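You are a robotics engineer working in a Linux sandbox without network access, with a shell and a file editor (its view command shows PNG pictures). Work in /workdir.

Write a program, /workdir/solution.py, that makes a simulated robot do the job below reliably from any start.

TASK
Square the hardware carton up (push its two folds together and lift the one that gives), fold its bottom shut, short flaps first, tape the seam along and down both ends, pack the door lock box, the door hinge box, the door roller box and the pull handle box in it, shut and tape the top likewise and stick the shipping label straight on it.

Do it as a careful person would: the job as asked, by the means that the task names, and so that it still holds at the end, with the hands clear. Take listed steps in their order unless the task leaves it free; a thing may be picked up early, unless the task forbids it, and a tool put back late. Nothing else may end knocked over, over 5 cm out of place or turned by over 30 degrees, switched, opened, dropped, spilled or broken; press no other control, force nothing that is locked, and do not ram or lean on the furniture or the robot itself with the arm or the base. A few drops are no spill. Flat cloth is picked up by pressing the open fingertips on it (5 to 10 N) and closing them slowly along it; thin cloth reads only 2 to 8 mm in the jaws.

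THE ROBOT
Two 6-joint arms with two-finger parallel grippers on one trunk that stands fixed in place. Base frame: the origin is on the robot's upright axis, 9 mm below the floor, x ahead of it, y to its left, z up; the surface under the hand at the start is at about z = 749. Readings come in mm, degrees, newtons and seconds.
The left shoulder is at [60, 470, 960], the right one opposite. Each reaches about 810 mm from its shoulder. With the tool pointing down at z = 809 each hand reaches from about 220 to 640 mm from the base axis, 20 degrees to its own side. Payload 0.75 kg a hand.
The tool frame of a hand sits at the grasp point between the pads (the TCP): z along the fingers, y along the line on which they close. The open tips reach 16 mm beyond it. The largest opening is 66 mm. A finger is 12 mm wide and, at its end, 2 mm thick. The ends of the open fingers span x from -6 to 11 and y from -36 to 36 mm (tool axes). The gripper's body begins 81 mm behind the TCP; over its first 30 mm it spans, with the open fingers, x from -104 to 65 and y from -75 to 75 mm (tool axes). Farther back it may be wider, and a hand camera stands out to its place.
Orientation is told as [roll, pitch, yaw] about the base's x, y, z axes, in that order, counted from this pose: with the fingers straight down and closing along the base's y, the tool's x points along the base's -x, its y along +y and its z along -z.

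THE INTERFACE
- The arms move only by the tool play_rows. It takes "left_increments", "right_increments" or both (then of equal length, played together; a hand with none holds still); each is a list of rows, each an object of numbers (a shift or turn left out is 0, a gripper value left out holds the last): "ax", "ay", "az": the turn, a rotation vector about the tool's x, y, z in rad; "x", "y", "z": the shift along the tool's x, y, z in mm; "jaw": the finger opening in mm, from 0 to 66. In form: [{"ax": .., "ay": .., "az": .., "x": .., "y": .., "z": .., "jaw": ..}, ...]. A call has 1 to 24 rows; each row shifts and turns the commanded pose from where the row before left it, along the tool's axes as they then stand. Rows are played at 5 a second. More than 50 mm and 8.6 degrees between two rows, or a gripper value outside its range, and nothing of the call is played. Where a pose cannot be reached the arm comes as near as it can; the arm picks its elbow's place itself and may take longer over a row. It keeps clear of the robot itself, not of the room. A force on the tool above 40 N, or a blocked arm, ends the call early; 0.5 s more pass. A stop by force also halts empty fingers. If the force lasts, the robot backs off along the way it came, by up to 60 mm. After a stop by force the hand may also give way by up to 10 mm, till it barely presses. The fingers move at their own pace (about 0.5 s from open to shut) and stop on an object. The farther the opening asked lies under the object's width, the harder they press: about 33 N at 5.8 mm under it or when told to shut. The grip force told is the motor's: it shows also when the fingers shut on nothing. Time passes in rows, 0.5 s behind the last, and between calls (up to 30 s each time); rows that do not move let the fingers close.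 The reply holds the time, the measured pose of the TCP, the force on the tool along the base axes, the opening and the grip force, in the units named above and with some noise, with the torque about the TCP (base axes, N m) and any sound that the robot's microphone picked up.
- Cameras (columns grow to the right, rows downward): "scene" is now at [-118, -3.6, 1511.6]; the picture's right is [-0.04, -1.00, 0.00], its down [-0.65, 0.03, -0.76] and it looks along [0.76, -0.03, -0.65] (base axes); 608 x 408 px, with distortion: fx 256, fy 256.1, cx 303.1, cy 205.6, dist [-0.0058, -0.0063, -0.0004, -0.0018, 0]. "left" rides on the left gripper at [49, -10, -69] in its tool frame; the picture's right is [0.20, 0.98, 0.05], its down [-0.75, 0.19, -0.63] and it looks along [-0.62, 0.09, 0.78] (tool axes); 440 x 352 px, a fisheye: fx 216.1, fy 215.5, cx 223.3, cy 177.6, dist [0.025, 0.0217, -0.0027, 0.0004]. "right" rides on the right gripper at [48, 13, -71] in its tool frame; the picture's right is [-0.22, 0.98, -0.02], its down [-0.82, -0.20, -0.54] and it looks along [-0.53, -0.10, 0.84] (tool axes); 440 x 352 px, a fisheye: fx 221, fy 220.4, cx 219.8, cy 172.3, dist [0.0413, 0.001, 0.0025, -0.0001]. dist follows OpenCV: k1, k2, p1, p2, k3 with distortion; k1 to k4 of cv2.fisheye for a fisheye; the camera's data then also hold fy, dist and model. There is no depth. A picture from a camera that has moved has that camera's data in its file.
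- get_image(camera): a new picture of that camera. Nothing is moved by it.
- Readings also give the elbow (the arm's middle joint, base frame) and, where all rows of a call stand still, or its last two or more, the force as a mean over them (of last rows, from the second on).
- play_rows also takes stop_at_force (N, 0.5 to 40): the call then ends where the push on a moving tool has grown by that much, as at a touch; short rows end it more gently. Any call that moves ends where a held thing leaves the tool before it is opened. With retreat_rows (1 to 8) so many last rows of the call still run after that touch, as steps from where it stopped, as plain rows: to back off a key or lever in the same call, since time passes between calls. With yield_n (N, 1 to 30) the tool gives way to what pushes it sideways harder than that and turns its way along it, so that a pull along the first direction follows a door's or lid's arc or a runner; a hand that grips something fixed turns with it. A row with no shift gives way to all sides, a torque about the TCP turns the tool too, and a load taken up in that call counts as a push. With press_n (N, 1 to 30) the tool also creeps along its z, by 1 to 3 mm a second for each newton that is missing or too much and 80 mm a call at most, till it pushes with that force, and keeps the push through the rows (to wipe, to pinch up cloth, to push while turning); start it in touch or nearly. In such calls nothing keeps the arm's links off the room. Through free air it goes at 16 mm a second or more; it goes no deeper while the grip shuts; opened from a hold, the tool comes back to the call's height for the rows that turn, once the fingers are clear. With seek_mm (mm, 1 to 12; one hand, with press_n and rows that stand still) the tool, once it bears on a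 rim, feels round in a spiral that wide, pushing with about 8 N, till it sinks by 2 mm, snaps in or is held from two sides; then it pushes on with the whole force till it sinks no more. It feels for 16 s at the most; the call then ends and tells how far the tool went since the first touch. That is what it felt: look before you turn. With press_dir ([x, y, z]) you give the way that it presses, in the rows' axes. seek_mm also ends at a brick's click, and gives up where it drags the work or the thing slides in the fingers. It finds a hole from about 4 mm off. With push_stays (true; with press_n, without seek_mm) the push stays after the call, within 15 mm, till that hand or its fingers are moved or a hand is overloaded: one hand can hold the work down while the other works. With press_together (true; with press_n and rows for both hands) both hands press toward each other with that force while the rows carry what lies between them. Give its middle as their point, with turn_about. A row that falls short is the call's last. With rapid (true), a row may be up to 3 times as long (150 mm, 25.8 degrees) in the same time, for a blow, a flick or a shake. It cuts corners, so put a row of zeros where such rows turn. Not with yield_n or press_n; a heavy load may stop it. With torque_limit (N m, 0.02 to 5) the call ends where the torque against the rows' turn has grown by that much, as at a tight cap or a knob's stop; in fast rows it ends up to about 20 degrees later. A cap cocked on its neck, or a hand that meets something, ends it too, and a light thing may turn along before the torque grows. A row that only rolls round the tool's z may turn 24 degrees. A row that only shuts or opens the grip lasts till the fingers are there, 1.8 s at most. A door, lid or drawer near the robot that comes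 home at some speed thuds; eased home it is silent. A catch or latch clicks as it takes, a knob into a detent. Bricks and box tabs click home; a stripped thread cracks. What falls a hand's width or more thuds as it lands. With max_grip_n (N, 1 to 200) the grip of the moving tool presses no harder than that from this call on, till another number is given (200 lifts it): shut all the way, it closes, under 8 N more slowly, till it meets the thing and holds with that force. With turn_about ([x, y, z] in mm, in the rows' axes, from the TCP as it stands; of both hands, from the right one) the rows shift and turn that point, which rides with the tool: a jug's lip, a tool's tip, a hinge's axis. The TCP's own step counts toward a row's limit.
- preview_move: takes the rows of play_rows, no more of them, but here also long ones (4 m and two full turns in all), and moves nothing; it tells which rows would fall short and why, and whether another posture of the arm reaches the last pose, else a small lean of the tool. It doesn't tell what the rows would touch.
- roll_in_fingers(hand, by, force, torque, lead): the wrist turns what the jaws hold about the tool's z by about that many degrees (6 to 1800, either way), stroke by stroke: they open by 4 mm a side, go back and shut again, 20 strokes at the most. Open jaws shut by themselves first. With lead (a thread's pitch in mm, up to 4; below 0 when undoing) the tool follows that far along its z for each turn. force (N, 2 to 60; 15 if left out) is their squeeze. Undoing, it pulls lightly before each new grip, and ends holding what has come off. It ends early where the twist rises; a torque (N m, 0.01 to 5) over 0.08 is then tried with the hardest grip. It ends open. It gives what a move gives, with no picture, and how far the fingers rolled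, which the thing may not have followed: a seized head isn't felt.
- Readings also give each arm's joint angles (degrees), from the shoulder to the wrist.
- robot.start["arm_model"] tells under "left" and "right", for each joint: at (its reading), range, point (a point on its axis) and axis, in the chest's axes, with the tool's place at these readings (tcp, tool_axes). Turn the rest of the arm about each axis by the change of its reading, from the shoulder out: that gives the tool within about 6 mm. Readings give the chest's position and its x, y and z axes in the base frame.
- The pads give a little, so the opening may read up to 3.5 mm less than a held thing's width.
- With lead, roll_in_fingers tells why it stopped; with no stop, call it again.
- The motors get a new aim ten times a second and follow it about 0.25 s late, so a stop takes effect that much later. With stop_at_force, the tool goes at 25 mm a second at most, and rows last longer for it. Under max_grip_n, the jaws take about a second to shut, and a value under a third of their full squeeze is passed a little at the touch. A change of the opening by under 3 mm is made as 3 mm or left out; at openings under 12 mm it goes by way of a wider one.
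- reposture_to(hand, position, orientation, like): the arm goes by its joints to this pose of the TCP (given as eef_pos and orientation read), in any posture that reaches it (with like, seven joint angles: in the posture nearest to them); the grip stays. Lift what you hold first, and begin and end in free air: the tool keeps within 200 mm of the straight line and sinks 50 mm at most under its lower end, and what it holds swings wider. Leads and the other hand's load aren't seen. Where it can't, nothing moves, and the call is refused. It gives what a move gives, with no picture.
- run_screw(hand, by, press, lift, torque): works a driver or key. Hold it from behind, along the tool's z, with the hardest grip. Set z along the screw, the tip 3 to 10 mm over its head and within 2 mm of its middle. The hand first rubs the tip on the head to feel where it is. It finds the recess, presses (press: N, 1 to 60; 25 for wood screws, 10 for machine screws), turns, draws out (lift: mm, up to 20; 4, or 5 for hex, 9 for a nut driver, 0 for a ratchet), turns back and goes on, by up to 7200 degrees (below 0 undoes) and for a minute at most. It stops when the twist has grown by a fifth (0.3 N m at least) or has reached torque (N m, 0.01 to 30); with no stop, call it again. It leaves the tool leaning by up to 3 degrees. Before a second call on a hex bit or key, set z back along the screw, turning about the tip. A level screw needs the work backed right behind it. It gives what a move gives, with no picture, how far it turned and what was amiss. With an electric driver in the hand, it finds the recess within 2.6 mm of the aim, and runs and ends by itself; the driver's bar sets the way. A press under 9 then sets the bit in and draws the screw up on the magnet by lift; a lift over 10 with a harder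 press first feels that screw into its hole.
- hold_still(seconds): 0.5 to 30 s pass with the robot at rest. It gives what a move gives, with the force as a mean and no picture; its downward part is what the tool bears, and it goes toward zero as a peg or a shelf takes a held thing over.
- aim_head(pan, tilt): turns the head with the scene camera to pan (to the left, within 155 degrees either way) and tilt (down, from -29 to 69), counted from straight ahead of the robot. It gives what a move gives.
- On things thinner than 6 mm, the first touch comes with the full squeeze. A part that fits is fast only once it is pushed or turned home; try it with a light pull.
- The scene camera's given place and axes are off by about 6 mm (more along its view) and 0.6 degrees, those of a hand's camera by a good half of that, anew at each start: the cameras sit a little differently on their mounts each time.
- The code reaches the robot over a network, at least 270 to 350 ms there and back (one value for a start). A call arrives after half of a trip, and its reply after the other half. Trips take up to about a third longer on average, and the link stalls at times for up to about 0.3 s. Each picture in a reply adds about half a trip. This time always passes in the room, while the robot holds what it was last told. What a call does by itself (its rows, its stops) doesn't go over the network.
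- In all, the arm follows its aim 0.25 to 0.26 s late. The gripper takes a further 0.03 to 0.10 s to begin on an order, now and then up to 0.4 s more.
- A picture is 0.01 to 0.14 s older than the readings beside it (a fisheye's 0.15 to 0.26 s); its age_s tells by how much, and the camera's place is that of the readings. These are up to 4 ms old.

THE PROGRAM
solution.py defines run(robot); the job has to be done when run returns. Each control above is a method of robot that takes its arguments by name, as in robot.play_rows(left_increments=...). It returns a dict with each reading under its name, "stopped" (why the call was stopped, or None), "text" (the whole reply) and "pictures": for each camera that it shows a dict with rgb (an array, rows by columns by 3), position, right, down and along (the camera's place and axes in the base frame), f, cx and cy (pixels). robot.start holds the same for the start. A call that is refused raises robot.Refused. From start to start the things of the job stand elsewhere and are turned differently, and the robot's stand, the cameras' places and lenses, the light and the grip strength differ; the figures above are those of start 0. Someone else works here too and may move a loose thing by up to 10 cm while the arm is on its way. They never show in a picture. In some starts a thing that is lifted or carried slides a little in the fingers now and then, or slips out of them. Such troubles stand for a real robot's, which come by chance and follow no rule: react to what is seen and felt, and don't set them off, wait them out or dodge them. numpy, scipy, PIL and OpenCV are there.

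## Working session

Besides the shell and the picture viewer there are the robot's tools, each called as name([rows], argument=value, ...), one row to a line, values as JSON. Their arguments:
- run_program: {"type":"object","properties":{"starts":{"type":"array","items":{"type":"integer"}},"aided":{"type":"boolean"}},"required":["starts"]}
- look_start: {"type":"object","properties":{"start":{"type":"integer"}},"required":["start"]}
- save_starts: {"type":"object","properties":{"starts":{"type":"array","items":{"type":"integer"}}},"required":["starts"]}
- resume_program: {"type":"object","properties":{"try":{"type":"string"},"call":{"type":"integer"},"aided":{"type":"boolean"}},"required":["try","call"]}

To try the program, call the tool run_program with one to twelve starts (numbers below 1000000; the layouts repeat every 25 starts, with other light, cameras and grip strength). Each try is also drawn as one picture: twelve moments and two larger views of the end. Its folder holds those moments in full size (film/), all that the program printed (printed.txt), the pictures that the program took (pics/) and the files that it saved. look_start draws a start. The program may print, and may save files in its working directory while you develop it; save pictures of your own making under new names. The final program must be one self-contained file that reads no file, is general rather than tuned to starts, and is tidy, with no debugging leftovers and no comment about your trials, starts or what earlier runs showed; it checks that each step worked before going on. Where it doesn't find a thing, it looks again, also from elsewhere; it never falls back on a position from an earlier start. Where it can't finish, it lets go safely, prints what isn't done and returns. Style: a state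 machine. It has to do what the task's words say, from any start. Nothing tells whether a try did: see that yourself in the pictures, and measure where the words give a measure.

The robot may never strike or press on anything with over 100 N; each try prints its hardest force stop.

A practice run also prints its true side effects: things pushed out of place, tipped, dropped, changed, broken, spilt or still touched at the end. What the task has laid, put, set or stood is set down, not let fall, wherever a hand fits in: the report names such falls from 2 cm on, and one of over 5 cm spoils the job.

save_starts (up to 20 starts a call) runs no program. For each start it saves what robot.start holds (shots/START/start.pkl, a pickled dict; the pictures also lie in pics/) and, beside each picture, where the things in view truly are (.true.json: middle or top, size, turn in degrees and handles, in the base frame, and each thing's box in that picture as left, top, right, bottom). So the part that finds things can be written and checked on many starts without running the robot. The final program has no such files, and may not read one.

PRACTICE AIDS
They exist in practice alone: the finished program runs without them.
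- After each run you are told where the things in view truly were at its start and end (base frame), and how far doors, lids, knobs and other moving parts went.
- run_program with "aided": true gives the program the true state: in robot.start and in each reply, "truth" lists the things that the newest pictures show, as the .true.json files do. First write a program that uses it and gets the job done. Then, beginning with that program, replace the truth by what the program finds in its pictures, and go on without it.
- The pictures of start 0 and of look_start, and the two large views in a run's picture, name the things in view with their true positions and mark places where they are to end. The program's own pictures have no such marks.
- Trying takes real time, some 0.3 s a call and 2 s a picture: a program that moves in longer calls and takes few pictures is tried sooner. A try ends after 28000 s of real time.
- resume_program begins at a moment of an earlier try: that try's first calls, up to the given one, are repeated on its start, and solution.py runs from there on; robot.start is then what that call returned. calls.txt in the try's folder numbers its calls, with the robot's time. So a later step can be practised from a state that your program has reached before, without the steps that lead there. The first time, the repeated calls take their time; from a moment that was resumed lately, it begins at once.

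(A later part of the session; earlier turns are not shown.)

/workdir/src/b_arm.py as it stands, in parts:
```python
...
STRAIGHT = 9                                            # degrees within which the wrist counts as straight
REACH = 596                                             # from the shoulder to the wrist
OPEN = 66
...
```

resume_program(try="105_start28", call=346, aided=true)

```text
start 28: the program ran to its end; ended at 838 s after 33 calls; force stops 1, the hardest at 40 N; side effects: hp carton back is still touched; hp carton left is still touched; picture: runs/108_start28/film.png
truly, at the start (base frame, mm): hardware carton middle [505.0, 159.0, 746.0], turned -84.0 degrees; door lock box middle [404.0, 428.0, 761.0], turned 166.0 degrees; hardware carton inside top [460.0, 154.0, 823.0], turned -84.0 degrees; door hinge box middle [318.0, 133.0, 759.0], turned -104.0 degrees; door roller box middle [641.0, 407.0, 762.0], turned 114.0 degrees; pull handle box middle [534.0, 424.0, 758.0], turned 147.0 degrees; shipping label middle [601.0, -153.0, 820.0], turned -100.0 degrees; hardware carton back bottom flap middle [433.0, 0.0, 756.0], turned to 0.0 degrees (shut 90.0, open 0.0); hardware carton back wall middle [521.0, 10.0, 756.0], turned to 178.0 degrees (shut 90.0, open 0.0); hardware carton front bottom flap middle [416.0, 149.0, 746.0], turned to 0.0 degrees (shut 90.0, open 0.0); hardware carton left bottom flap middle [417.0, 179.0, 753.0], turned to 0.0 degrees (shut 90.0, open 0.0); hardware carton left wall middle [501.0, 188.0, 753.0], turned to 2.0 degrees (shut 90.0, open 0.0); hardware carton back top flap middle [609.0, 19.0, 756.0], turned to 0.0 degrees (shut 90.0, open 0.0); hardware carton left top flap middle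 [586.0, 198.0, 753.0], turned to 0.0 degrees (shut 90.0, open 0.0); label feeder middle [626.0, -158.0, 782.0], turned -100.0 degrees; red tape gun middle [432.0, -348.0, 774.0], turned 50.0 degrees
truly, at the end (base frame, mm): hardware carton middle [396.0, -6.0, 797.0], turned 167.0 degrees; hardware carton inside top [413.0, 69.0, 752.0], turned 167.0 degrees; hardware carton right wall middle [308.0, 92.0, 797.0], turned to 89.2 degrees (shut 90.0, open 0.0); hardware carton left wall middle [516.0, 46.0, 797.0], turned to 89.2 degrees (shut 90.0, open 0.0); hardware carton right top flap middle [308.0, 92.0, 882.0], turned to -0.0 degrees (shut 90.0, open 0.0); hardware carton back wall middle [428.0, 144.0, 797.0], turned to 90.8 degrees (shut 90.0, open 0.0); hardware carton front top flap middle [392.0, -24.0, 881.0], turned to -28.9 degrees (shut 90.0, open 0.0); hardware carton back top flap middle [432.0, 161.0, 882.0], turned to -26.9 degrees (shut 90.0, open 0.0); hardware carton back bottom flap middle [420.0, 107.0, 746.0], turned to 90.0 degrees (shut 90.0, open 0.0); hardware carton front bottom flap middle [404.0, 31.0, 746.0], turned to 90.0 degrees (shut 90.0, open 0.0); label feeder middle [626.0, -158.0, 782.0], turned -100.0 degrees; leaflet middle [830.0, 99.0, 877.0], turned -92.0 degrees
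truly, parts that move: hardware carton back bottom flap turns from 90 (shut) to 0 (open) degrees: 0 at the start, 0 to 90.1 on the way, 90 at the end; hardware carton back wall turns from 90 (shut) to 0 (open) degrees: 178 at the start, 90.8 to 178 on the way, 90.8 at the end; hardware carton front bottom flap turns from 90 (shut) to 0 (open) degrees: 0 at the start, 0 to 90.1 on the way, 90 at the end; hardware carton left bottom flap turns from 90 (shut) to 0 (open) degrees: 0 at the start, 0 to 89.7 on the way, 89.7 at the end; hardware carton left wall turns from 90 (shut) to 0 (open) degrees: 2 at the start, 2 to 89.2 on the way, 89.2 at the end; hardware carton back top flap turns from 90 (shut) to 0 (open) degrees: 0 at the start, -26.9 to 0 on the way, -26.9 at the end; hardware carton left top flap turns from 90 (shut) to 0 (open) degrees: 0 at the start, 0 to 90.8 on the way, 90.6 at the end; hardware carton right top flap turns from 90 (shut) to 0 (open) degrees: -0 at the start, -0 to -0 on the way, -0 at the end
```

```bash
cd /workdir && grep -E "goal|C |STOP|>>|line" runs/108_start28/log.txt | sed 's/\[[a-z].*\]//' | cut -c1-170 | head -30
```

```text
 goal Spot(p=array([360. ,  -5. , 744.7]), yaw=-32)
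 #347 |l 269,140,975 |r 269,-147,973  C 384,-18,797 y145 w89   fb=90 rb=90 bt=-27 ft=-29 lt=91  (slr0)  {carton 2,-2 0° s0 1,-29,64,-26}
 #358 |l 302,157,817 |r 420,-166,815  C 353,-6,797 y150 w89  
 goal Spot(p=array([410. ,  65. , 744.7]), yaw=-12)
 #377 |l 330,144,816 e2,4,-1 |r 478,-25,819 e0,3,2 f-12,-15,1  C 405,60,797 y165 w89  
 #378 |l 334,150,816 e34,-46,-1 dq11 |r 490,-13,827 e-30,53,10 f15,9,-2  STOP stopped in row 7 (right hand): the force on the tool passed its limit at 40 N (the readings 
```

```bash
cd /workdir && sed -i 's/^REACH = 596 /REACH = 590 /' src/b_arm.py && ./mk away && cat sm
```

```text
#!/bin/bash
# sm RUN - states and messages
for d in /workdir/runs/$1*; do echo -n "--- $(basename $d): "; grep -h '^ *==\|^ *>>\|Error\|{tape' $d/log.txt | sed -E 's/^ *== ([a-z_]*) @([0-9]*).*/\1@\2/; s/^ *#.*(\{tape[^}]*\}).*/\1/; s/^ *>> (.{0,150}).*/\n  >>\1\n/; s/Setback in //; s/stopped in row [0-9]* //; s/\(the readings.*//; s/_flaps//; s/^(calibrate|plan_[a-z_]*)@.*//' | tr '\n' ' ' | sed 's/  >>/\n  >>/g' | tr -s ' '; echo; done
```

run_program(starts=[20,21,22,23,24,25,26,29], aided=true)

```text
start 20: the program ran to its end; ended at 969 s after 438 calls; force stops 0; side effects: none; picture: runs/109_start20/film.png
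truly, at the start (base frame, mm): door lock box middle [602.0, 461.0, 762.0], turned -69.0 degrees; hardware carton inside top [348.0, 164.0, 822.0], turned -100.0 degrees; door hinge box middle [407.0, 326.0, 759.0], turned 4.0 degrees; door roller box middle [572.0, 109.0, 763.0], turned 106.0 degrees; pull handle box middle [494.0, 431.0, 758.0], turned -106.0 degrees; shipping label middle [478.0, -174.0, 818.0], turned -79.0 degrees; hardware carton back bottom flap middle [278.0, 24.0, 754.0], turned to 0.0 degrees (shut 90.0, open 0.0); hardware carton back wall middle [366.0, 9.0, 754.0], turned to 178.0 degrees (shut 90.0, open 0.0); hardware carton front bottom flap middle [304.0, 172.0, 745.0], turned to 0.0 degrees (shut 90.0, open 0.0); hardware carton back top flap middle [454.0, -6.0, 754.0], turned to 0.0 degrees (shut 90.0, open 0.0); hardware carton left bottom flap middle [313.0, 201.0, 751.0], turned to 0.0 degrees (shut 90.0, open 0.0); hardware carton left wall middle [397.0, 186.0, 751.0], turned to 2.0 degrees (shut 90.0, open 0.0); hardware carton front top flap middle [479.0, 141.0, 745.0], turned to 0.0 degrees (shut 90.0, open 0.0); hardware carton left top flap middle [480.0, 172.0, 751.0], turned to 0.0 degrees (shut 90.0, open 0.0); label feeder middle [504.0, -169.0, 781.0], turned -79.0 degrees; red tape gun middle [421.0, -369.0, 772.0], turned 50.0 degrees
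truly, at the end (base frame, mm): hardware carton middle [341.0, -72.0, 795.0], turned 146.0 degrees; shipping label middle [364.0, -32.0, 849.0], turned -123.0 degrees; red tape gun middle [425.0, -365.0, 772.0], turned 49.0 degrees; label feeder middle [504.0, -169.0, 781.0], turned -79.0 degrees; hardware carton front top flap middle [363.0, -40.0, 847.0], turned to 89.0 degrees (shut 90.0, open 0.0); hardware carton left top flap middle [439.0, -47.0, 842.0], turned to 89.7 degrees (shut 90.0, open 0.0); hardware carton right top flap middle [326.0, 32.0, 842.0], turned to 89.6 degrees (shut 90.0, open 0.0); hardware carton right wall middle [294.0, 53.0, 795.0], turned to 88.4 degrees (shut 90.0, open 0.0); hardware carton back wall middle [424.0, 58.0, 795.0], turned to 91.6 degrees (shut 90.0, open 0.0); hardware carton left wall middle [471.0, -67.0, 795.0], turned to 88.4 degrees (shut 90.0, open 0.0); hardware carton back top flap middle [403.0, 26.0, 847.0], turned to 88.7 degrees (shut 90.0, open 0.0)
truly, parts that move: hardware carton back bottom flap turns from 90 (shut) to 0 (open) degrees: 0 at the start, -0.6 to 90.3 on the way, 90.2 at the end; hardware carton back wall turns from 90 (shut) to 0 (open) degrees: 178 at the start, 45 to 178 on the way, 91.6 at the end; hardware carton front bottom flap turns from 90 (shut) to 0 (open) degrees: 0 at the start, -0.1 to 90.3 on the way, 90 at the end; hardware carton back top flap turns from 90 (shut) to 0 (open) degrees: 0 at the start, -49.5 to 90.3 on the way, 88.7 at the end; hardware carton left bottom flap turns from 90 (shut) to 0 (open) degrees: 0 at the start, 0 to 105.4 on the way, 89.7 at the end; hardware carton left wall turns from 90 (shut) to 0 (open) degrees: 2 at the start, 2 to 135 on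 the way, 88.4 at the end; hardware carton front top flap turns from 90 (shut) to 0 (open) degrees: 0 at the start, -53 to 90.3 on the way, 89 at the end; hardware carton left top flap turns from 90 (shut) to 0 (open) degrees: 0 at the start, 0 to 146.9 on the way, 89.7 at the end

start 21: the program ran to its end; ended at 685 s after 341 calls; force stops 0; side effects: none; picture: runs/109_start21/film.png
truly, at the start (base frame, mm): hardware carton middle [322.0, 56.0, 737.0], turned -93.0 degrees; door lock box middle [631.0, 263.0, 754.0], turned 12.0 degrees; hardware carton inside top [277.0, 58.0, 814.0], turned -93.0 degrees; door hinge box middle [413.0, 372.0, 751.0], turned 152.0 degrees; door roller box middle [596.0, 14.0, 755.0], turned 44.0 degrees; pull handle box middle [278.0, 240.0, 750.0], turned -94.0 degrees; shipping label middle [525.0, -313.0, 810.0], turned -106.0 degrees; hardware carton left top flap middle [408.0, 82.0, 743.0], turned to 0.0 degrees (shut 90.0, open 0.0); hardware carton left wall middle [323.0, 86.0, 743.0], turned to 2.0 degrees (shut 90.0, open 0.0); hardware carton front top flap middle [410.0, 52.0, 737.0], turned to 0.0 degrees (shut 90.0, open 0.0); hardware carton left bottom flap middle [238.0, 90.0, 743.0], turned to 0.0 degrees (shut 90.0, open 0.0); hardware carton back wall middle [314.0, -94.0, 746.0], turned to 178.0 degrees (shut 90.0, open 0.0); hardware carton back bottom flap middle [225.0, -89.0, 746.0], turned to 0.0 degrees (shut 90.0, open 0.0); hardware carton front bottom flap middle [233.0, 60.0, 737.0], turned to 0.0 degrees (shut 90.0, open 0.0); hardware carton back top flap middle [403.0, -98.0, 746.0], turned to 0.0 degrees (shut 90.0, open 0.0)
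truly, at the end (base frame, mm): hardware carton middle [328.0, -73.0, 788.0], turned 153.0 degrees; hardware carton inside top [363.0, -5.0, 743.0], turned 153.0 degrees; door roller box middle [640.0, -10.0, 755.0], turned 76.0 degrees; shipping label middle [525.0, -313.0, 810.0], turned -106.0 degrees; red tape gun middle [375.0, -510.0, 764.0], turned -3.0 degrees; label feeder middle [550.0, -320.0, 773.0], turned -106.0 degrees; hardware carton front top flap middle [320.0, -89.0, 872.0], turned to -28.1 degrees (shut 90.0, open 0.0); hardware carton back top flap middle [400.0, 82.0, 872.0], turned to -26.8 degrees (shut 90.0, open 0.0); hardware carton left top flap middle [456.0, -52.0, 873.0], turned to -0.0 degrees (shut 90.0, open 0.0); hardware carton back wall middle [392.0, 66.0, 788.0], turned to 92.6 degrees (shut 90.0, open 0.0)
truly, parts that move: hardware carton left top flap turns from 90 (shut) to 0 (open) degrees: 0 at the start, 0 to 0 on the way, -0 at the end; hardware carton left wall turns from 90 (shut) to 0 (open) degrees: 2 at the start, 2 to 135 on the way, 87.4 at the end; hardware carton front top flap turns from 90 (shut) to 0 (open) degrees: 0 at the start, -52.1 to 2.6 on the way, -28.1 at the end; hardware carton left bottom flap turns from 90 (shut) to 0 (open) degrees: 0 at the start, 0 to 106.9 on the way, 89.9 at the end; hardware carton back wall turns from 90 (shut) to 0 (open) degrees: 178 at the start, 45 to 178 on the way, 92.6 at the end; hardware carton back bottom flap turns from 90 (shut) to 0 (open) degrees: 0 at the start, -1.1 to 90.3 on the way, 90.2 at the end; hardware carton front bottom flap turns from 90 (shut) to 0 (open) degrees: 0 at the start, 0 to 90.3 on the way, 90.2 at the end; hardware carton back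 top flap turns from 90 (shut) to 0 (open) degrees: 0 at the start, -50 to 6.3 on the way, -26.8 at the end

start 22: the program ran to its end; ended at 376 s after 229 calls; force stops 0; side effects: none; picture: runs/109_start22/film.png
truly, at the start (base frame, mm): door lock box middle [597.0, 30.0, 763.0], turned -99.0 degrees; hardware carton inside top [371.0, 85.0, 823.0], turned -112.0 degrees; door hinge box middle [463.0, 272.0, 760.0], turned -91.0 degrees; door roller box middle [360.0, 269.0, 765.0], turned -92.0 degrees; pull handle box middle [287.0, 254.0, 759.0], turned -95.0 degrees; shipping label middle [492.0, -264.0, 820.0], turned -90.0 degrees; hardware carton back wall middle [355.0, -70.0, 755.0], turned to 178.0 degrees (shut 90.0, open 0.0); hardware carton back bottom flap middle [273.0, -36.0, 755.0], turned to 0.0 degrees (shut 90.0, open 0.0); hardware carton back top flap middle [437.0, -104.0, 755.0], turned to 0.0 degrees (shut 90.0, open 0.0); hardware carton front bottom flap middle [330.0, 102.0, 746.0], turned to 0.0 degrees (shut 90.0, open 0.0); hardware carton left bottom flap middle [345.0, 129.0, 753.0], turned to 0.0 degrees (shut 90.0, open 0.0); hardware carton left wall middle [423.0, 96.0, 753.0], turned to 2.0 degrees (shut 90.0, open 0.0); hardware carton front top flap middle [494.0, 35.0, 746.0], turned to 0.0 degrees (shut 90.0, open 0.0); hardware carton left top flap middle [502.0, 64.0, 753.0], turned to 0.0 degrees (shut 90.0, open 0.0); label feeder middle [518.0, -264.0, 782.0], turned -90.0 degrees; leaflet middle [750.0, -80.0, 877.0], turned -91.0 degrees
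truly, at the end (base frame, mm): hardware carton inside top [434.0, 119.0, 823.0], turned -116.0 degrees; shipping label middle [492.0, -264.0, 820.0], turned -90.0 degrees; red tape gun middle [437.0, -492.0, 773.0], turned -45.0 degrees; label feeder middle [518.0, -264.0, 782.0], turned -90.0 degrees; hardware carton left bottom flap middle [412.0, 163.0, 753.0], turned to 0.0 degrees (shut 90.0, open 0.0); hardware carton front bottom flap middle [395.0, 138.0, 746.0], turned to 0.2 degrees (shut 90.0, open 0.0); hardware carton left wall middle [488.0, 126.0, 753.0], turned to 2.0 degrees (shut 90.0, open 0.0); hardware carton right top flap middle [471.0, -100.0, 749.0], turned to -0.0 degrees (shut 90.0, open 0.0)
truly, parts that move: hardware carton back wall turns from 90 (shut) to 0 (open) degrees: 178 at the start, 178 to 178 on the way, 178 at the end; hardware carton back bottom flap turns from 90 (shut) to 0 (open) degrees: 0 at the start, 0 to 0 on the way, 0 at the end; hardware carton back top flap turns from 90 (shut) to 0 (open) degrees: 0 at the start, 0 to 0 on the way, 0 at the end; hardware carton front bottom flap turns from 90 (shut) to 0 (open) degrees: 0 at the start, 0 to 0.2 on the way, 0.2 at the end; hardware carton left bottom flap turns from 90 (shut) to 0 (open) degrees: 0 at the start, 0 to 0 on the way, 0 at the end; hardware carton left wall turns from 90 (shut) to 0 (open) degrees: 2 at the start, 2 to 2 on the way, 2 at the end; hardware carton front top flap turns from 90 (shut) to 0 (open) degrees: 0 at the start, 0 to 0 on the way, 0 at the end; hardware carton left top flap turns from 90 (shut) to 0 (open) degrees: 0 at the start, 0 to 0 on the way, 0 at the end

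start 23: the program ran to its end; ended at 961 s after 468 calls; force stops 1, the hardest at 42 N; side effects: hp carton front bottom is still touched; picture: runs/109_start23/film.png
truly, at the start (base frame, mm): hardware carton middle [469.0, 123.0, 749.0], turned -88.0 degrees; door lock box middle [645.0, 142.0, 767.0], turned 82.0 degrees; hardware carton inside top [424.0, 121.0, 826.0], turned -88.0 degrees; door hinge box middle [391.0, 340.0, 763.0], turned -171.0 degrees; door roller box middle [577.0, 394.0, 768.0], turned 109.0 degrees; pull handle box middle [298.0, 399.0, 762.0], turned -84.0 degrees; shipping label middle [629.0, -136.0, 822.0], turned -94.0 degrees; hardware carton back bottom flap middle [386.0, -30.0, 758.0], turned to 0.0 degrees (shut 90.0, open 0.0); hardware carton back wall middle [474.0, -27.0, 758.0], turned to 178.0 degrees (shut 90.0, open 0.0); hardware carton front bottom flap middle [380.0, 119.0, 749.0], turned to 0.0 degrees (shut 90.0, open 0.0); hardware carton left bottom flap middle [383.0, 150.0, 755.0], turned to 0.0 degrees (shut 90.0, open 0.0); hardware carton left wall middle [468.0, 153.0, 755.0], turned to 2.0 degrees (shut 90.0, open 0.0); hardware carton back top flap middle [563.0, -24.0, 758.0], turned to 0.0 degrees (shut 90.0, open 0.0); hardware carton front top flap middle [558.0, 126.0, 749.0], turned to 0.0 degrees (shut 90.0, open 0.0); hardware carton left top flap middle [553.0, 156.0, 755.0], turned to 0.0 degrees (shut 90.0, open 0.0); label feeder middle [655.0, -137.0, 785.0], turned -94.0 degrees
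truly, at the end (base frame, mm): hardware carton middle [275.0, 199.0, 840.0], turned 160.0 degrees; shipping label middle [629.0, -136.0, 822.0], turned -94.0 degrees; hardware carton back top flap middle [329.0, 304.0, 885.0], turned to 89.8 degrees (shut 90.0, open 0.0); hardware carton back wall middle [321.0, 346.0, 837.0], turned to 91.7 degrees (shut 90.0, open 0.0); hardware carton right top flap middle [259.0, 290.0, 910.0], turned to 89.7 degrees (shut 90.0, open 0.0); hardware carton right wall middle [207.0, 306.0, 884.0], turned to 88.3 degrees (shut 90.0, open 0.0); hardware carton front top flap middle [308.0, 230.0, 885.0], turned to 89.5 degrees (shut 90.0, open 0.0); hardware carton back bottom flap middle [288.0, 315.0, 792.0], turned to 89.7 degrees (shut 90.0, open 0.0); red tape gun middle [626.0, -312.0, 776.0], turned -43.0 degrees
truly, parts that move: hardware carton back bottom flap turns from 90 (shut) to 0 (open) degrees: 0 at the start, -1.5 to 90.3 on the way, 89.7 at the end; hardware carton back wall turns from 90 (shut) to 0 (open) degrees: 178 at the start, 45 to 178 on the way, 91.7 at the end; hardware carton front bottom flap turns from 90 (shut) to 0 (open) degrees: 0 at the start, 0 to 90.3 on the way, 89.7 at the end; hardware carton left bottom flap turns from 90 (shut) to 0 (open) degrees: 0 at the start, 0 to 101.3 on the way, 89.7 at the end; hardware carton left wall turns from 90 (shut) to 0 (open) degrees: 2 at the start, 2 to 135 on the way, 88.3 at the end; hardware carton back top flap turns from 90 (shut) to 0 (open) degrees: 0 at the start, -49.1 to 90.3 on the way, 89.8 at the end; hardware carton front top flap turns from 90 (shut) to 0 (open) degrees: 0 at the start, -52.2 to 90.3 on the way, 89.5 at the end; hardware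 carton left top flap turns from 90 (shut) to 0 (open) degrees: 0 at the start, 0 to 145 on the way, 89.7 at the end

start 24: the program ran to its end; ended at 807 s after 365 calls; force stops 1, the hardest at 46 N; side effects: none; picture: runs/109_start24/film.png
truly, at the start (base frame, mm): hardware carton middle [425.0, 74.0, 738.0], turned -78.0 degrees; door lock box middle [358.0, 249.0, 754.0], turned 57.0 degrees; hardware carton inside top [381.0, 64.0, 815.0], turned -78.0 degrees; door hinge box middle [482.0, 248.0, 751.0], turned -85.0 degrees; door roller box middle [610.0, 207.0, 755.0], turned -74.0 degrees; pull handle box middle [356.0, 412.0, 750.0], turned 2.0 degrees; shipping label middle [607.0, -246.0, 811.0], turned -56.0 degrees; hardware carton back bottom flap middle [370.0, -92.0, 747.0], turned to 0.0 degrees (shut 90.0, open 0.0); hardware carton front bottom flap middle [338.0, 55.0, 738.0], turned to 0.0 degrees (shut 90.0, open 0.0); hardware carton left bottom flap middle [335.0, 85.0, 744.0], turned to 0.0 degrees (shut 90.0, open 0.0); hardware carton back wall middle [456.0, -73.0, 747.0], turned to 178.0 degrees (shut 90.0, open 0.0); hardware carton left wall middle [418.0, 103.0, 744.0], turned to 2.0 degrees (shut 90.0, open 0.0); hardware carton left top flap middle [501.0, 121.0, 744.0], turned to 0.0 degrees (shut 90.0, open 0.0); hardware carton back top flap middle [543.0, -54.0, 747.0], turned to 0.0 degrees (shut 90.0, open 0.0); hardware carton front top flap middle [511.0, 93.0, 738.0], turned to 0.0 degrees (shut 90.0, open 0.0)
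truly, at the end (base frame, mm): hardware carton middle [326.0, -72.0, 863.0], turned -23.0 degrees; door lock box middle [326.0, 299.0, 754.0], turned 58.0 degrees; hardware carton inside top [356.0, -2.0, 907.0], turned -23.0 degrees; door hinge box middle [468.0, 319.0, 751.0], turned 0.0 degrees; door roller box middle [504.0, 424.0, 755.0], turned -1.0 degrees; pull handle box middle [356.0, 412.0, 750.0], turned 2.0 degrees; red tape gun middle [456.0, -484.0, 765.0], turned 22.0 degrees; hardware carton back wall middle [392.0, 67.0, 863.0], turned to 92.6 degrees (shut 90.0, open 0.0); hardware carton front bottom flap middle [341.0, -37.0, 913.0], turned to 90.2 degrees (shut 90.0, open 0.0); hardware carton back bottom flap middle [377.0, 31.0, 913.0], turned to 90.3 degrees (shut 90.0, open 0.0); hardware carton right bottom flap middle [423.0, -28.0, 909.0], turned to 90.0 degrees (shut 90.0, open 0.0); hardware carton left bottom flap middle [295.0, 22.0, 909.0], turned to 90.0 degrees (shut 90.0, open 0.0); hardware carton front top flap middle [327.0, -71.0, 774.0], turned to 1.6 degrees (shut 90.0, open 0.0); hardware carton left wall middle [261.0, 39.0, 863.0], turned to 87.4 degrees (shut 90.0, open 0.0); hardware carton right wall middle [458.0, -44.0, 863.0], turned to 87.4 degrees (shut 90.0, open 0.0); hardware carton back top flap middle [392.0, 67.0, 774.0], turned to -0.9 degrees (shut 90.0, open 0.0)
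truly, parts that move: hardware carton back bottom flap turns from 90 (shut) to 0 (open) degrees: 0 at the start, -0.8 to 90.3 on the way, 90.3 at the end; hardware carton front bottom flap turns from 90 (shut) to 0 (open) degrees: 0 at the start, 0 to 90.3 on the way, 90.2 at the end; hardware carton left bottom flap turns from 90 (shut) to 0 (open) degrees: 0 at the start, 0 to 101.4 on the way, 90 at the end; hardware carton back wall turns from 90 (shut) to 0 (open) degrees: 178 at the start, 45 to 178 on the way, 92.6 at the end; hardware carton left wall turns from 90 (shut) to 0 (open) degrees: 2 at the start, 2 to 135 on the way, 87.4 at the end; hardware carton left top flap turns from 90 (shut) to 0 (open) degrees: 0 at the start, 0 to 0 on the way, -0 at the end; hardware carton back top flap turns from 90 (shut) to 0 (open) degrees: 0 at the start, -3 to 6.7 on the way, -0.9 at the end; hardware carton front top flap turns from 90 (shut) to 0 (open) degrees: 0 at the start, -4.1 to 2.4 on the way, 1.6 at the end

start 25: the program ran to its end; ended at 1132 s after 507 calls; force stops 0; side effects: none; picture: runs/109_start25/film.png
truly, at the start (base frame, mm): hardware carton middle [376.0, 124.0, 751.0], turned -56.0 degrees; door lock box middle [589.0, 417.0, 767.0], turned 0.0 degrees; hardware carton inside top [339.0, 99.0, 827.0], turned -56.0 degrees; door hinge box middle [386.0, 393.0, 764.0], turned -174.0 degrees; door roller box middle [343.0, 303.0, 768.0], turned -27.0 degrees; pull handle box middle [615.0, 177.0, 763.0], turned 74.0 degrees; shipping label middle [465.0, -204.0, 824.0], turned -78.0 degrees; hardware carton back bottom flap middle [385.0, -50.0, 760.0], turned to 0.0 degrees (shut 90.0, open 0.0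); hardware carton front bottom flap middle [302.0, 75.0, 751.0], turned to 0.0 degrees (shut 90.0, open 0.0); hardware carton back wall middle [459.0, -1.0, 760.0], turned to 178.0 degrees (shut 90.0, open 0.0); hardware carton left bottom flap middle [289.0, 102.0, 757.0], turned to 0.0 degrees (shut 90.0, open 0.0); hardware carton left wall middle [359.0, 149.0, 757.0], turned to 2.0 degrees (shut 90.0, open 0.0); hardware carton back top flap middle [533.0, 48.0, 760.0], turned to 0.0 degrees (shut 90.0, open 0.0); hardware carton front top flap middle [450.0, 173.0, 751.0], turned to 0.0 degrees (shut 90.0, open 0.0); hardware carton left top flap middle [430.0, 196.0, 757.0], turned to 0.0 degrees (shut 90.0, open 0.0); label feeder middle [491.0, -199.0, 786.0], turned -78.0 degrees
truly, at the end (base frame, mm): hardware carton middle [331.0, -41.0, 801.0], turned 153.0 degrees; hardware carton inside top [366.0, 28.0, 757.0], turned 153.0 degrees; shipping label middle [348.0, 1.0, 854.0], turned -116.0 degrees; red tape gun middle [447.0, -378.0, 778.0], turned -11.0 degrees; label feeder middle [491.0, -199.0, 786.0], turned -78.0 degrees; hardware carton back wall middle [396.0, 99.0, 801.0], turned to 92.1 degrees (shut 90.0, open 0.0); hardware carton back top flap middle [379.0, 65.0, 852.0], turned to 90.3 degrees (shut 90.0, open 0.0); hardware carton right top flap middle [303.0, 61.0, 848.0], turned to 90.0 degrees (shut 90.0, open 0.0); hardware carton right wall middle [268.0, 77.0, 801.0], turned to 87.9 degrees (shut 90.0, open 0.0)
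truly, parts that move: hardware carton back bottom flap turns from 90 (shut) to 0 (open) degrees: 0 at the start, -0.8 to 90.3 on the way, 90.2 at the end; hardware carton front bottom flap turns from 90 (shut) to 0 (open) degrees: 0 at the start, 0 to 90.3 on the way, 90 at the end; hardware carton back wall turns from 90 (shut) to 0 (open) degrees: 178 at the start, 45.4 to 178 on the way, 92.1 at the end; hardware carton left bottom flap turns from 90 (shut) to 0 (open) degrees: 0 at the start, 0 to 103.7 on the way, 89.7 at the end; hardware carton left wall turns from 90 (shut) to 0 (open) degrees: 2 at the start, 2 to 134.6 on the way, 87.9 at the end; hardware carton back top flap turns from 90 (shut) to 0 (open) degrees: 0 at the start, -51.6 to 90.3 on the way, 90.3 at the end; hardware carton front top flap turns from 90 (shut) to 0 (open) degrees: 0 at the start, -51.7 to 90.3 on the way, 90.3 at the end; hardware carton left top flap turns from 90 (shut) to 0 (open) degrees: 0 at the start, 0 to 144.3 on the way, 90 at the end

start 26: the program ran to its end; ended at 905 s after 411 calls; force stops 0; side effects: none; picture: runs/109_start26/film.png
truly, at the start (base frame, mm): hardware carton middle [431.0, 23.0, 748.0], turned -96.0 degrees; door lock box middle [670.0, 123.0, 765.0], turned -58.0 degrees; hardware carton inside top [387.0, 27.0, 825.0], turned -96.0 degrees; door hinge box middle [623.0, 259.0, 762.0], turned 69.0 degrees; door roller box middle [460.0, 313.0, 767.0], turned 51.0 degrees; pull handle box middle [365.0, 274.0, 761.0], turned 90.0 degrees; shipping label middle [521.0, -309.0, 821.0], turned -109.0 degrees; hardware carton back bottom flap middle [328.0, -118.0, 757.0], turned to 0.0 degrees (shut 90.0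, open 0.0); hardware carton left bottom flap middle [349.0, 61.0, 754.0], turned to 0.0 degrees (shut 90.0, open 0.0); hardware carton front bottom flap middle [343.0, 31.0, 748.0], turned to 0.0 degrees (shut 90.0, open 0.0); hardware carton left wall middle [434.0, 53.0, 754.0], turned to 2.0 degrees (shut 90.0, open 0.0); hardware carton back wall middle [417.0, -126.0, 757.0], turned to 178.0 degrees (shut 90.0, open 0.0); hardware carton left top flap middle [519.0, 45.0, 754.0], turned to 0.0 degrees (shut 90.0, open 0.0); hardware carton front top flap middle [519.0, 14.0, 748.0], turned to 0.0 degrees (shut 90.0, open 0.0); hardware carton back top flap middle [505.0, -135.0, 757.0], turned to 0.0 degrees (shut 90.0, open 0.0)
truly, at the end (base frame, mm): hardware carton middle [328.0, -62.0, 798.0], turned 146.0 degrees; shipping label middle [351.0, -23.0, 851.0], turned -125.0 degrees; red tape gun middle [497.0, -502.0, 775.0], turned 31.0 degrees; label feeder middle [545.0, -318.0, 784.0], turned -109.0 degrees; hardware carton right top flap middle [314.0, 42.0, 845.0], turned to 90.0 degrees (shut 90.0, open 0.0); hardware carton back wall middle [412.0, 67.0, 798.0], turned to 91.6 degrees (shut 90.0, open 0.0); hardware carton right wall middle [282.0, 63.0, 798.0], turned to 88.4 degrees (shut 90.0, open 0.0); hardware carton back top flap middle [390.0, 35.0, 849.0], turned to 90.3 degrees (shut 90.0, open 0.0); hardware carton front top flap middle [350.0, -30.0, 849.0], turned to 90.3 degrees (shut 90.0, open 0.0); hardware carton left top flap middle [426.0, -37.0, 845.0], turned to 90.0 degrees (shut 90.0, open 0.0)
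truly, parts that move: hardware carton back bottom flap turns from 90 (shut) to 0 (open) degrees: 0 at the start, -1 to 90.3 on the way, 90.2 at the end; hardware carton left bottom flap turns from 90 (shut) to 0 (open) degrees: 0 at the start, 0 to 106 on the way, 89.7 at the end; hardware carton front bottom flap turns from 90 (shut) to 0 (open) degrees: 0 at the start, -0.4 to 90.3 on the way, 90 at the end; hardware carton left wall turns from 90 (shut) to 0 (open) degrees: 2 at the start, 2 to 134.9 on the way, 88.4 at the end; hardware carton back wall turns from 90 (shut) to 0 (open) degrees: 178 at the start, 45.1 to 178 on the way, 91.6 at the end; hardware carton left top flap turns from 90 (shut) to 0 (open) degrees: 0 at the start, 0 to 143.3 on the way, 90 at the end; hardware carton front top flap turns from 90 (shut) to 0 (open) degrees: 0 at the start, -54.2 to 90.3 on the way, 90.3 at the end; hardware carton back top flap turns from 90 (shut) to 0 (open) degrees: 0 at the start, -50.7 to 90.3 on the way, 90.3 at the end

start 29: the program ran to its end; ended at 733 s after 334 calls; force stops 1, the hardest at 42 N; side effects: none; picture: runs/109_start29/film.png
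truly, at the start (base frame, mm): door lock box middle [569.0, 319.0, 766.0], turned 121.0 degrees; hardware carton inside top [402.0, -36.0, 826.0], turned -117.0 degrees; door hinge box middle [648.0, 151.0, 763.0], turned 168.0 degrees; door roller box middle [347.0, 186.0, 767.0], turned -6.0 degrees; pull handle box middle [414.0, 334.0, 762.0], turned -121.0 degrees; shipping label middle [566.0, -314.0, 823.0], turned -70.0 degrees; hardware carton back bottom flap middle [296.0, -150.0, 758.0], turned to 0.0 degrees (shut 90.0, open 0.0); hardware carton back wall middle [375.0, -190.0, 758.0], turned to 178.0 degrees (shut 90.0, open 0.0); hardware carton front bottom flap middle [363.0, -16.0, 749.0], turned to 0.0 degrees (shut 90.0, open 0.0); hardware carton left bottom flap middle [380.0, 9.0, 756.0], turned to 0.0 degrees (shut 90.0, open 0.0); hardware carton left wall middle [456.0, -29.0, 756.0], turned to 2.0 degrees (shut 90.0, open 0.0); hardware carton back top flap middle [455.0, -229.0, 758.0], turned to 0.0 degrees (shut 90.0, open 0.0); hardware carton front top flap middle [522.0, -95.0, 749.0], turned to 0.0 degrees (shut 90.0, open 0.0); hardware carton left top flap middle [532.0, -67.0, 756.0], turned to 0.0 degrees (shut 90.0, open 0.0); label feeder middle [591.0, -305.0, 785.0], turned -70.0 degrees
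truly, at the end (base frame, mm): hardware carton middle [270.0, -25.0, 874.0], turned -26.0 degrees; door lock box middle [569.0, 319.0, 766.0], turned 121.0 degrees; pull handle box middle [414.0, 334.0, 762.0], turned -121.0 degrees; shipping label middle [566.0, -314.0, 823.0], turned -70.0 degrees; red tape gun middle [554.0, -499.0, 777.0], turned 28.0 degrees; hardware carton back wall middle [344.0, 109.0, 874.0], turned to 92.5 degrees (shut 90.0, open 0.0); label feeder middle [591.0, -305.0, 785.0], turned -70.0 degrees; hardware carton back bottom flap middle [327.0, 75.0, 921.0], turned to 95.4 degrees (shut 90.0, open 0.0); hardware carton left bottom flap middle [211.0, 90.0, 959.0], turned to -1.2 degrees (shut 90.0, open 0.0); hardware carton left wall middle [211.0, 90.0, 874.0], turned to 87.5 degrees (shut 90.0, open 0.0); hardware carton back top flap middle [343.0, 108.0, 785.0], turned to 2.6 degrees (shut 90.0, open 0.0); hardware carton left top flap middle [212.0, 89.0, 789.0], turned to 0.6 degrees (shut 90.0, open 0.0); hardware carton right bottom flap middle [394.0, -1.0, 958.0], turned to 13.7 degrees (shut 90.0, open 0.0)
truly, parts that move: hardware carton back bottom flap turns from 90 (shut) to 0 (open) degrees: 0 at the start, -0.8 to 95.5 on the way, 95.4 at the end; hardware carton back wall turns from 90 (shut) to 0 (open) degrees: 178 at the start, 45 to 178 on the way, 92.5 at the end; hardware carton front bottom flap turns from 90 (shut) to 0 (open) degrees: 0 at the start, 0 to 97.5 on the way, 97.5 at the end; hardware carton left bottom flap turns from 90 (shut) to 0 (open) degrees: 0 at the start, -11.9 to 0.3 on the way, -1.2 at the end; hardware carton left wall turns from 90 (shut) to 0 (open) degrees: 2 at the start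, 2 to 135 on the way, 87.5 at the end; hardware carton back top flap turns from 90 (shut) to 0 (open) degrees: 0 at the start, -2.9 to 9 on the way, 2.6 at the end; hardware carton front top flap turns from 90 (shut) to 0 (open) degrees: 0 at the start, -7.8 to 2.6 on the way, -3.1 at the end; hardware carton left top flap turns from 90 (shut) to 0 (open) degrees: 0 at the start, 0 to 0.7 on the way, 0.6 at the end
```

```bash
cd /workdir; ./sm 109
```

```text
--- 109_start20:  make_room@49 make_room@59 make_room@69 slide_flat@69 slide_flat@78 slide_flat@87 slide_flat@96 square@100 stand_up@111 true_up@128 fold_short@134 fold_short@146 fold_long@157 take_gun@174 tape@183 put_gun_back@200 check_tape@207 {tape 100,100,100} turn_over@214 spread@231 spread@245 pack@250 pack@261 pack@272 pack@283 pack@294 fold_short@294 fold_short@306 fold_long@317 take_gun@340 
 >>take_gun: (right hand): the held thing left the tool; the commanded pose is now the measured one take_gun@352 take_gun@355 tape@363 put_gun_back@380 check_tape@387 {tape 100,100,100} take_label@394 aim_label@406 lay_label@415 smooth_label@421 
 >>The label is 0.3 degrees off the seam's line. finish@436 
 >>The job is done. == end t=966 cpu=65 
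--- 109_start21:  make_room@49 make_room@59 make_room@69 
 >>make_room: (left hand): the held thing left the tool; the commanded pose is now the measured one make_room@84 
 >>make_room: the door roller box is not to be seen make_room@99 slide_flat@99 slide_flat@109 square@113 stand_up@121 true_up@134 fold_short@138 fold_short@150 fold_long@161 take_gun@178 tape@187 put_gun_back@204 check_tape@211 {tape 100,100,100} turn_over@218 spread@235 spread@249 pack@254 pack@265 pack@276 pack@287 pack@294 pack@297 
 >>pack: the left hand cannot work at [617. 10. 835.] pack@307 
 >>pack: the left hand cannot work at [617. 10. 835.] pack@317 
 >>pack: the left hand cannot work at [617. 10. 835.] pack@325 
 >>pack: the left hand cannot work at [617. 10. 835.] pack@333 
 >>pack: the left hand cannot work at [617. 10. 835.] finish@339 
 >>Not done: pack the boxes; shut and tape the top; stick on the label == end t=682 cpu=39 
--- 109_start22:  make_room@49 make_room@59 make_room@69 make_room@79 make_room@89 slide_flat@89 slide_flat@98 slide_flat@107 slide_flat@116 square@120 
 >>square: left hand out of reach, approached as far as the arm can: row 4 (row 4: the arm would meet the robot's body; short by 8.0 mm and 0. inspect_carton@135 slide_flat@139 square@143 
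 >>square: left hand out of reach, approached as far as the arm can: row 4 (row 4: the arm would meet the robot's body; short by 9.0 mm and 0. inspect_carton@158 slide_flat@162 square@166 
 >>square: left hand out of reach, approached as far as the arm can: row 4 (row 4: the arm would meet the robot's body; short by 9.0 mm and 0. inspect_carton@181 slide_flat@185 square@189 
 >>square: left hand out of reach, approached as far as the arm can: row 4 (row 4: the arm would meet the robot's body; short by 9.0 mm and 0. inspect_carton@204 slide_flat@208 square@212 
 >>square: left hand out of reach, approached as far as the arm can: row 4 (row 4: the arm would meet the robot's body; short by 9.0 mm and 0. finish@227 
 >>Not done: square up the carton; shut and tape the bottom; pack the boxes; shut and tape the top; stick on the label == end t=373 cpu=52 
--- 109_start23:  make_room@49 make_room@59 slide_flat@59 slide_flat@68 slide_flat@79 slide_flat@92 square@98 stand_up@106 true_up@121 fold_short@127 fold_short@139 fold_long@150 take_gun@167 tape@175 put_gun_back@191 check_tape@197 {tape 100,100,100} turn_over@203 spread@219 spread@233 pack@238 pack@249 pack@260 pack@271 pack@282 fold_short@282 
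 >>fold_short: (right hand): the held thing left the tool; the commanded pose is now the measured one fold_short@301 fold_long@312 take_gun@335 tape@343 put_gun_back@359 check_tape@365 {tape 0,0,0} 
 >>The tape does not cover the seam and both ends; taping again. fold_long@371 
 >>fold_long: (left hand): the force on the tool passed its limit at 42 N fold_short@396 
 >>fold_short: the right hand cannot work at [414. 127. 829.] fold_short@409 
 >>fold_short: left hand out of reach, approached as far as the arm can: row 4 (row 4: the arm would meet the robot's body; short by 4.0 fold_short@426 
 >>fold_short: left hand out of reach, approached as far as the arm can: row 4 (row 4: the arm would meet the robot's body; short by 11. fold_short@445 
 >>fold_short: left hand out of reach, approached as far as the arm can: row 4 (row 4: the arm would meet the robot's body; short by 9.0 finish@464 
 >>Not done: shut and tape the top; stick on the label == end t=958 cpu=51 
--- 109_start24:  make_room@49 
 >>make_room: (left hand): the force on the tool passed its limit at 46 N make_room@63 make_room@66 make_room@76 make_room@86 slide_flat@86 slide_flat@95 slide_flat@104 slide_flat@113 slide_flat@122 square@126 stand_up@134 true_up@147 fold_short@151 
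 >>fold_short: (right hand): the held thing left the tool; the commanded pose is now the measured one fold_short@170 fold_long@181 take_gun@198 tape@207 put_gun_back@224 check_tape@231 {tape 100,0,0} 
 >>The tape does not cover the seam and both ends; taping again. fold_long@238 take_gun@259 tape@268 put_gun_back@285 check_tape@292 {tape 100,14,0} 
 >>The tape does not cover the seam and both ends; taping again. fold_long@299 take_gun@320 tape@329 put_gun_back@346 check_tape@353 {tape 100,14,0} 
 >>The tape does not cover the seam and both ends; taping again. finish@360 
 >>Not done: shut and tape the bottom; pack the boxes; shut and tape the top; stick on the label == end t=804 cpu=41 
--- 109_start25:  make_room@49 make_room@59 
 >>make_room: the pull handle box is not between the fingers make_room@74 make_room@77 make_room@87 slide_flat@87 slide_flat@96 slide_flat@105 slide_flat@114 slide_flat@123 slide_flat@132 square@136 stand_up@147 true_up@164 fold_short@170 fold_short@181 fold_long@192 take_gun@209 tape@217 put_gun_back@233 check_tape@240 {tape 100,100,100} turn_over@246 spread@262 spread@276 pack@281 pack@292 pack@303 pack@314 pack@325 fold_short@325 fold_short@337 fold_long@348 take_gun@371 tape@379 put_gun_back@395 check_tape@402 {tape 0,0,0} 
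 >>The tape does not cover the seam and both ends; taping again. fold_long@408 take_gun@427 tape@435 put_gun_back@451 check_tape@458 {tape 100,100,100} take_label@464 aim_label@475 lay_label@484 smooth_label@490 
 >>The label is 0.2 degrees off the seam's line. finish@505 
 >>The job is done. == end t=1129 cpu=74 
--- 109_start26:  make_room@49 make_room@59 make_room@69 slide_flat@69 slide_flat@78 square@82 stand_up@90 true_up@103 fold_short@107 fold_short@119 fold_long@130 take_gun@147 tape@156 put_gun_back@173 check_tape@180 {tape 100,100,100} turn_over@187 spread@204 spread@218 pack@223 pack@234 pack@245 pack@256 pack@259 pack@270 fold_short@270 
 >>fold_short: (right hand): the held thing left the tool; the commanded pose is now the measured one fold_short@289 fold_long@300 take_gun@323 tape@332 put_gun_back@349 check_tape@356 {tape 100,100,100} take_label@363 aim_label@377 lay_label@388 smooth_label@394 
 >>The label is 0.8 degrees off the seam's line. finish@409 
 >>The job is done. == end t=901 cpu=42 
--- 109_start29:  make_room@49 make_room@59 make_room@69 slide_flat@69 slide_flat@78 square@82 stand_up@90 true_up@105 fold_short@111 fold_long@115 take_gun@132 tape@141 put_gun_back@160 check_tape@167 {tape 23,0,100} 
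 >>The tape does not cover the seam and both ends; taping again. fold_long@173 take_gun@192 tape@201 
 >>tape: (right hand): the arm was blocked; the commanded pose is now the measured one put_gun_back@221 check_tape@228 {tape 31,0,0} 
 >>The tape does not cover the seam and both ends; taping again. fold_long@234 
 >>fold_long: (right hand): the force on the tool passed its limit at 42 N fold_short@252 fold_long@270 take_gun@287 tape@296 put_gun_back@315 check_tape@322 {tape 69,0,100} 
 >>The tape does not cover the seam and both ends; taping again. finish@329 
 >>Not done: shut and tape the bottom; pack the boxes; shut and tape the top; stick on the label == end t=730 cpu=32 
```

```bash
cd /workdir && ./rg 109_start25 379 395 330 | sed 's/\[[a-z][^]]*\]//g'| cut -c1-220; ./rg 109_start25 435 451 330 | sed 's/\[[a-z][^]]*\]//g'| cut -c1-220;  ./rg 109_start23 343 359 330 | sed 's/\[[a-z][^]]*\]//g'| cut -c1-220
```

```text
--- 109_start25
#379 |r 477,-404,948 e-1,-1,-3 g21.8 G143,31,150 a48 z790
== tape @379 t=822
#380 |r 464,-7,1088 e0,5,-1 g21.8 G139,33,152 a47 R149,31,94 (sr162) {hold 156,33,127 a53}
#383 |r 492,-32,1000 g21.8 G139,33,152 a47 R145,31,3
#384 |l 335,23,854 e3,3,0 f-8,12,24 |r 477,-23,1001 e-3,2,-6 g22.4 G141,17,155 a46 R122,30,2
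#385 |r 433,-2,1061 e7,-1,1 f12,10,-2 g21.8 G144,32,150 a48 R107,30,63
#386 |l 335,23,854 e4,3,0 f-8,11,21 |r 400,5,1053 e23,-16,-4 f12,5,1 g23.1 G142,10,157 a46 R108,22,62
#387 |l 379,77,854 f-10,7,18 ft=53 G141,8,157 a46 R107,22,63
#388 |r 212,96,1034 g22.4 G139,13,158 a45 R-53,35,67
#389 |r 177,114,1031 g22.4 G139,18,159 a45 R-87,36,67
#390 |l 380,76,854 f-3,5,18 |r 159,123,1019 e14,-4,2 f3,-14,-3 g21.8 G137,29,159 a45 R-91,34,66
#391 |r 128,135,993 g21.8 G136,34,159 a44 R-124,36,40
#392 |r 130,131,991 g22.4 G131,49,161 a43 R-124,37,35
#393 |r 126,133,950 g22.8 G126,51,164 a42 R-123,41,1
#394 |r 291,65,1125 e2,4,-2 g21.8 G144,37,154 a47 R-147,34,135
#395 |l 384,90,914 bt=53 G143,36,154 a47 R-147,34,136
== put_gun_back @395 t=867
--- 109_start25
#435 |r 494,-405,947 e0,1,-4 g21.8 G144,32,131 a47 z808
== tape @435 t=956
#436 |r 466,-8,1082 e0,3,-8 g21.8 G143,32,131 a47 R147,10,97 (sr177) {hold 144,33,132 a47}
#439 |r 499,-23,994 e1,2,2 g21.8 G143,33,131 a47 R144,3,7
#440 |l 336,23,855 e3,3,0 f-12,13,25 |r 484,-17,994 e-1,3,-6 g22.1 <<heard: rip>> G143,22,135 a46 R121,3,6
#441 |r 437,6,1053 e4,2,-1 f10,11,-2 g21.8 <<heard: rip>> G142,31,134 a46 R100,8,66
#442 |l 336,23,854 e4,2,0 f-7,13,26 |r 389,23,1051 e6,-3,0 g21.8 <<heard: rip, rip>> G142,30,134 a46 R58,2,65
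#443 |l 383,77,854 e3,2,-1 f-8,7,18 G142,31,133 a46 R56,1,65
#444 |r 220,100,1031 e2,-1,3 g21.8 <<heard: rip, rip, rip, rip>> G143,30,133 a47 R-69,2,65
#445 |r 186,116,1025 e3,0,2 f3,-12,-1 g21.8 <<heard: rip>> G144,29,133 a47 R-96,2,64
#446 |l 384,75,854 e3,1,-1 f-9,10,21 |r 166,126,1013 e13,-3,0 f2,-15,-5 g21.8 G144,31,132 a47 R-101,-3,64
#447 |r 138,137,987 g21.8 G144,32,132 a47 R-126,-1,42
#448 |r 142,133,985 g22.1 <<heard: rip>> G141,42,133 a46 R-120,0,40
#449 |r 139,136,946 e5,-3,0 g22.4 <<heard: rip>> C 357,24,801 y155 w88 G138,48,134 a46 R-121,1,4
#450 |r 296,69,1117 e4,2,-3 g21.8 <<heard: snap, rip, snap>> G143,37,137 a46 R-142,9,139
#451 |l 387,89,914 G143,36,137 a46 R-142,8,139
== put_gun_back @451 t=1001
--- 109_start23
#343 |r 615,-356,929 e2,-3,-6 f26,4,-2 g21.8 G131,35,139 a42 z798
== tape @343 t=721
#344 |r 469,-29,1087 e-1,3,-2 f10,12,0 g21.8 G131,34,140 a42 R142,28,106 (sr142) {hold 139,33,137 a45}
#347 |r 499,-49,993 e-1,1,3 g21.8 G133,34,139 a43 R140,9,9
#348 |l 343,11,851 e5,1,-2 f-8,10,21 |r 485,-42,995 e-2,2,-3 g21.9 <<heard: rip>> G132,21,143 a42 R122,7,11
#349 |r 439,-12,1053 e2,3,1 f8,10,-2 g21.8 <<heard: rip>> G132,28,143 a42 R99,15,69
#350 |l 343,11,851 e5,1,-2 f-9,12,21 |r 391,6,1048 e2,-4,-2 f8,9,5 g21.8 <<heard: rip, rip>> G130,31,144 a41 R52,7,65
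#351 |l 392,62,851 e2,3,-2 f-6,7,15 G130,31,144 a41 R52,7,65
#352 |r 233,97,1029 e2,-1,2 f0,-12,-1 g21.8 <<heard: rip, rip, rip, rip>> G131,29,143 a41 R-71,10,66
#353 |r 199,115,1023 f2,-14,-2 g21.8 <<heard: rip>> G132,28,142 a42 R-99,9,65
#354 |l 393,62,851 e2,2,-3 f-5,7,18 |r 179,128,1011 e11,-5,0 f2,-17,-6 g21.8 G131,29,142 a42 R-104,6,66
#355 |r 152,140,987 g21.8 G131,31,142 a42 R-129,7,47
#356 |r 156,135,980 e0,-4,-4 g21.9 <<heard: rip>> G130,42,141 a41 R-122,3,38
#357 |r 151,138,941 e1,-4,-2 f-2,-13,-2 g21.9 <<heard: rip>> G129,42,142 a41 R-121,3,7
#358 |r 304,60,1113 e1,1,-5 g21.8 <<heard: snap, rip, snap>> G131,38,143 a41 R-146,13,141
#359 |l 398,77,890 e1,4,-23 f0,-2,-18 C 369,29,838 y150 w88 up2,57,1   G131,38,143 a41 R-141,-5,103
== put_gun_back @359 t=765
```

```bash
cd /workdir && ./rg 109_start23 326 342 330 | sed 's/\[[a-z][^]]*\]//g'| cut -c1-200 | head -8;  ./rg 109_start23 360 385 330 | sed 's/\[[a-z][^]]*\]//g'| cut -c1-200; ./sv 109_start23 144,146,147 3 1
```

```text
--- 109_start23
#326 |l 432,128,922
#327 |l 408,91,909 e0,0,-4 bt=3
#328 |l 418,106,924
#329 |l 381,117,950
#330 |l 352,27,903 e0,-1,-5 bt=47
#331 |l 343,12,851 e5,2,-2 f-11,14,24 bt=90
#332 |l 343,12,851 e5,2,-2 f-8,12,24 |r 361,-83,921
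--- 109_start23
#360 |r 613,-352,935 e2,-2,-2 f-22,-4,-8 g21.8 G127,38,146 a40 z795
#361 |r 618,-351,909 e1,-1,10 f-21,-3,-2 g21.8 G127,37,147 a40 z768
#362 |r 581,-294,765 e-1,-3,0 g21.9 G187,31,4 a90 z776
#363 |r 581,-293,863 (sr144) {gun -1,0 -1°}
== check_tape @365 t=779
#366 |l 299,36,944 e-2,4,-18 f8,-10,-10 |r 476,-162,939 f12,4,-2 C 331,15,859 y147 w88 up-25,46,23   C 288,90,876 y137 w88 up-33,33,33  
#368 |l 196,155,938 e3,0,-1 f7,-11,-7 C 269,149,886 y133 w88 up-39,22,35   (slr146) {carton 40,8 23° s0 44,85,17,85} {tape 0,0,0}
>> The tape does not cover the seam and both ends; taping again.
== fold_long_flaps @371 t=785
#372 |r 245,1,978 (sr149) {carton 50,26 17° s0 44,70,15,18}
#375 |r 290,155,962 e-31,9,11 f-10,-9,4 C 287,177,882 y164 w88 up-35,32,32
#376 |r 334,152,889 e4,-7,-18 <<heard: thud>> C 316,234,800 y-167 w88
#377 |l 195,157,939 |r 345,174,854 e2,-4,0 f-3,-11,16
#378 |r 328,130,827 e1,-10,-26
#379 |l 199,124,1021
#381 |l 204,305,979 (sl151) {carton 3,1 -0° s0 82,96,85,18}
#384 |l 258,325,948 e-4,1,-3
#385 |l 294,243,895 e-5,4,-11
```

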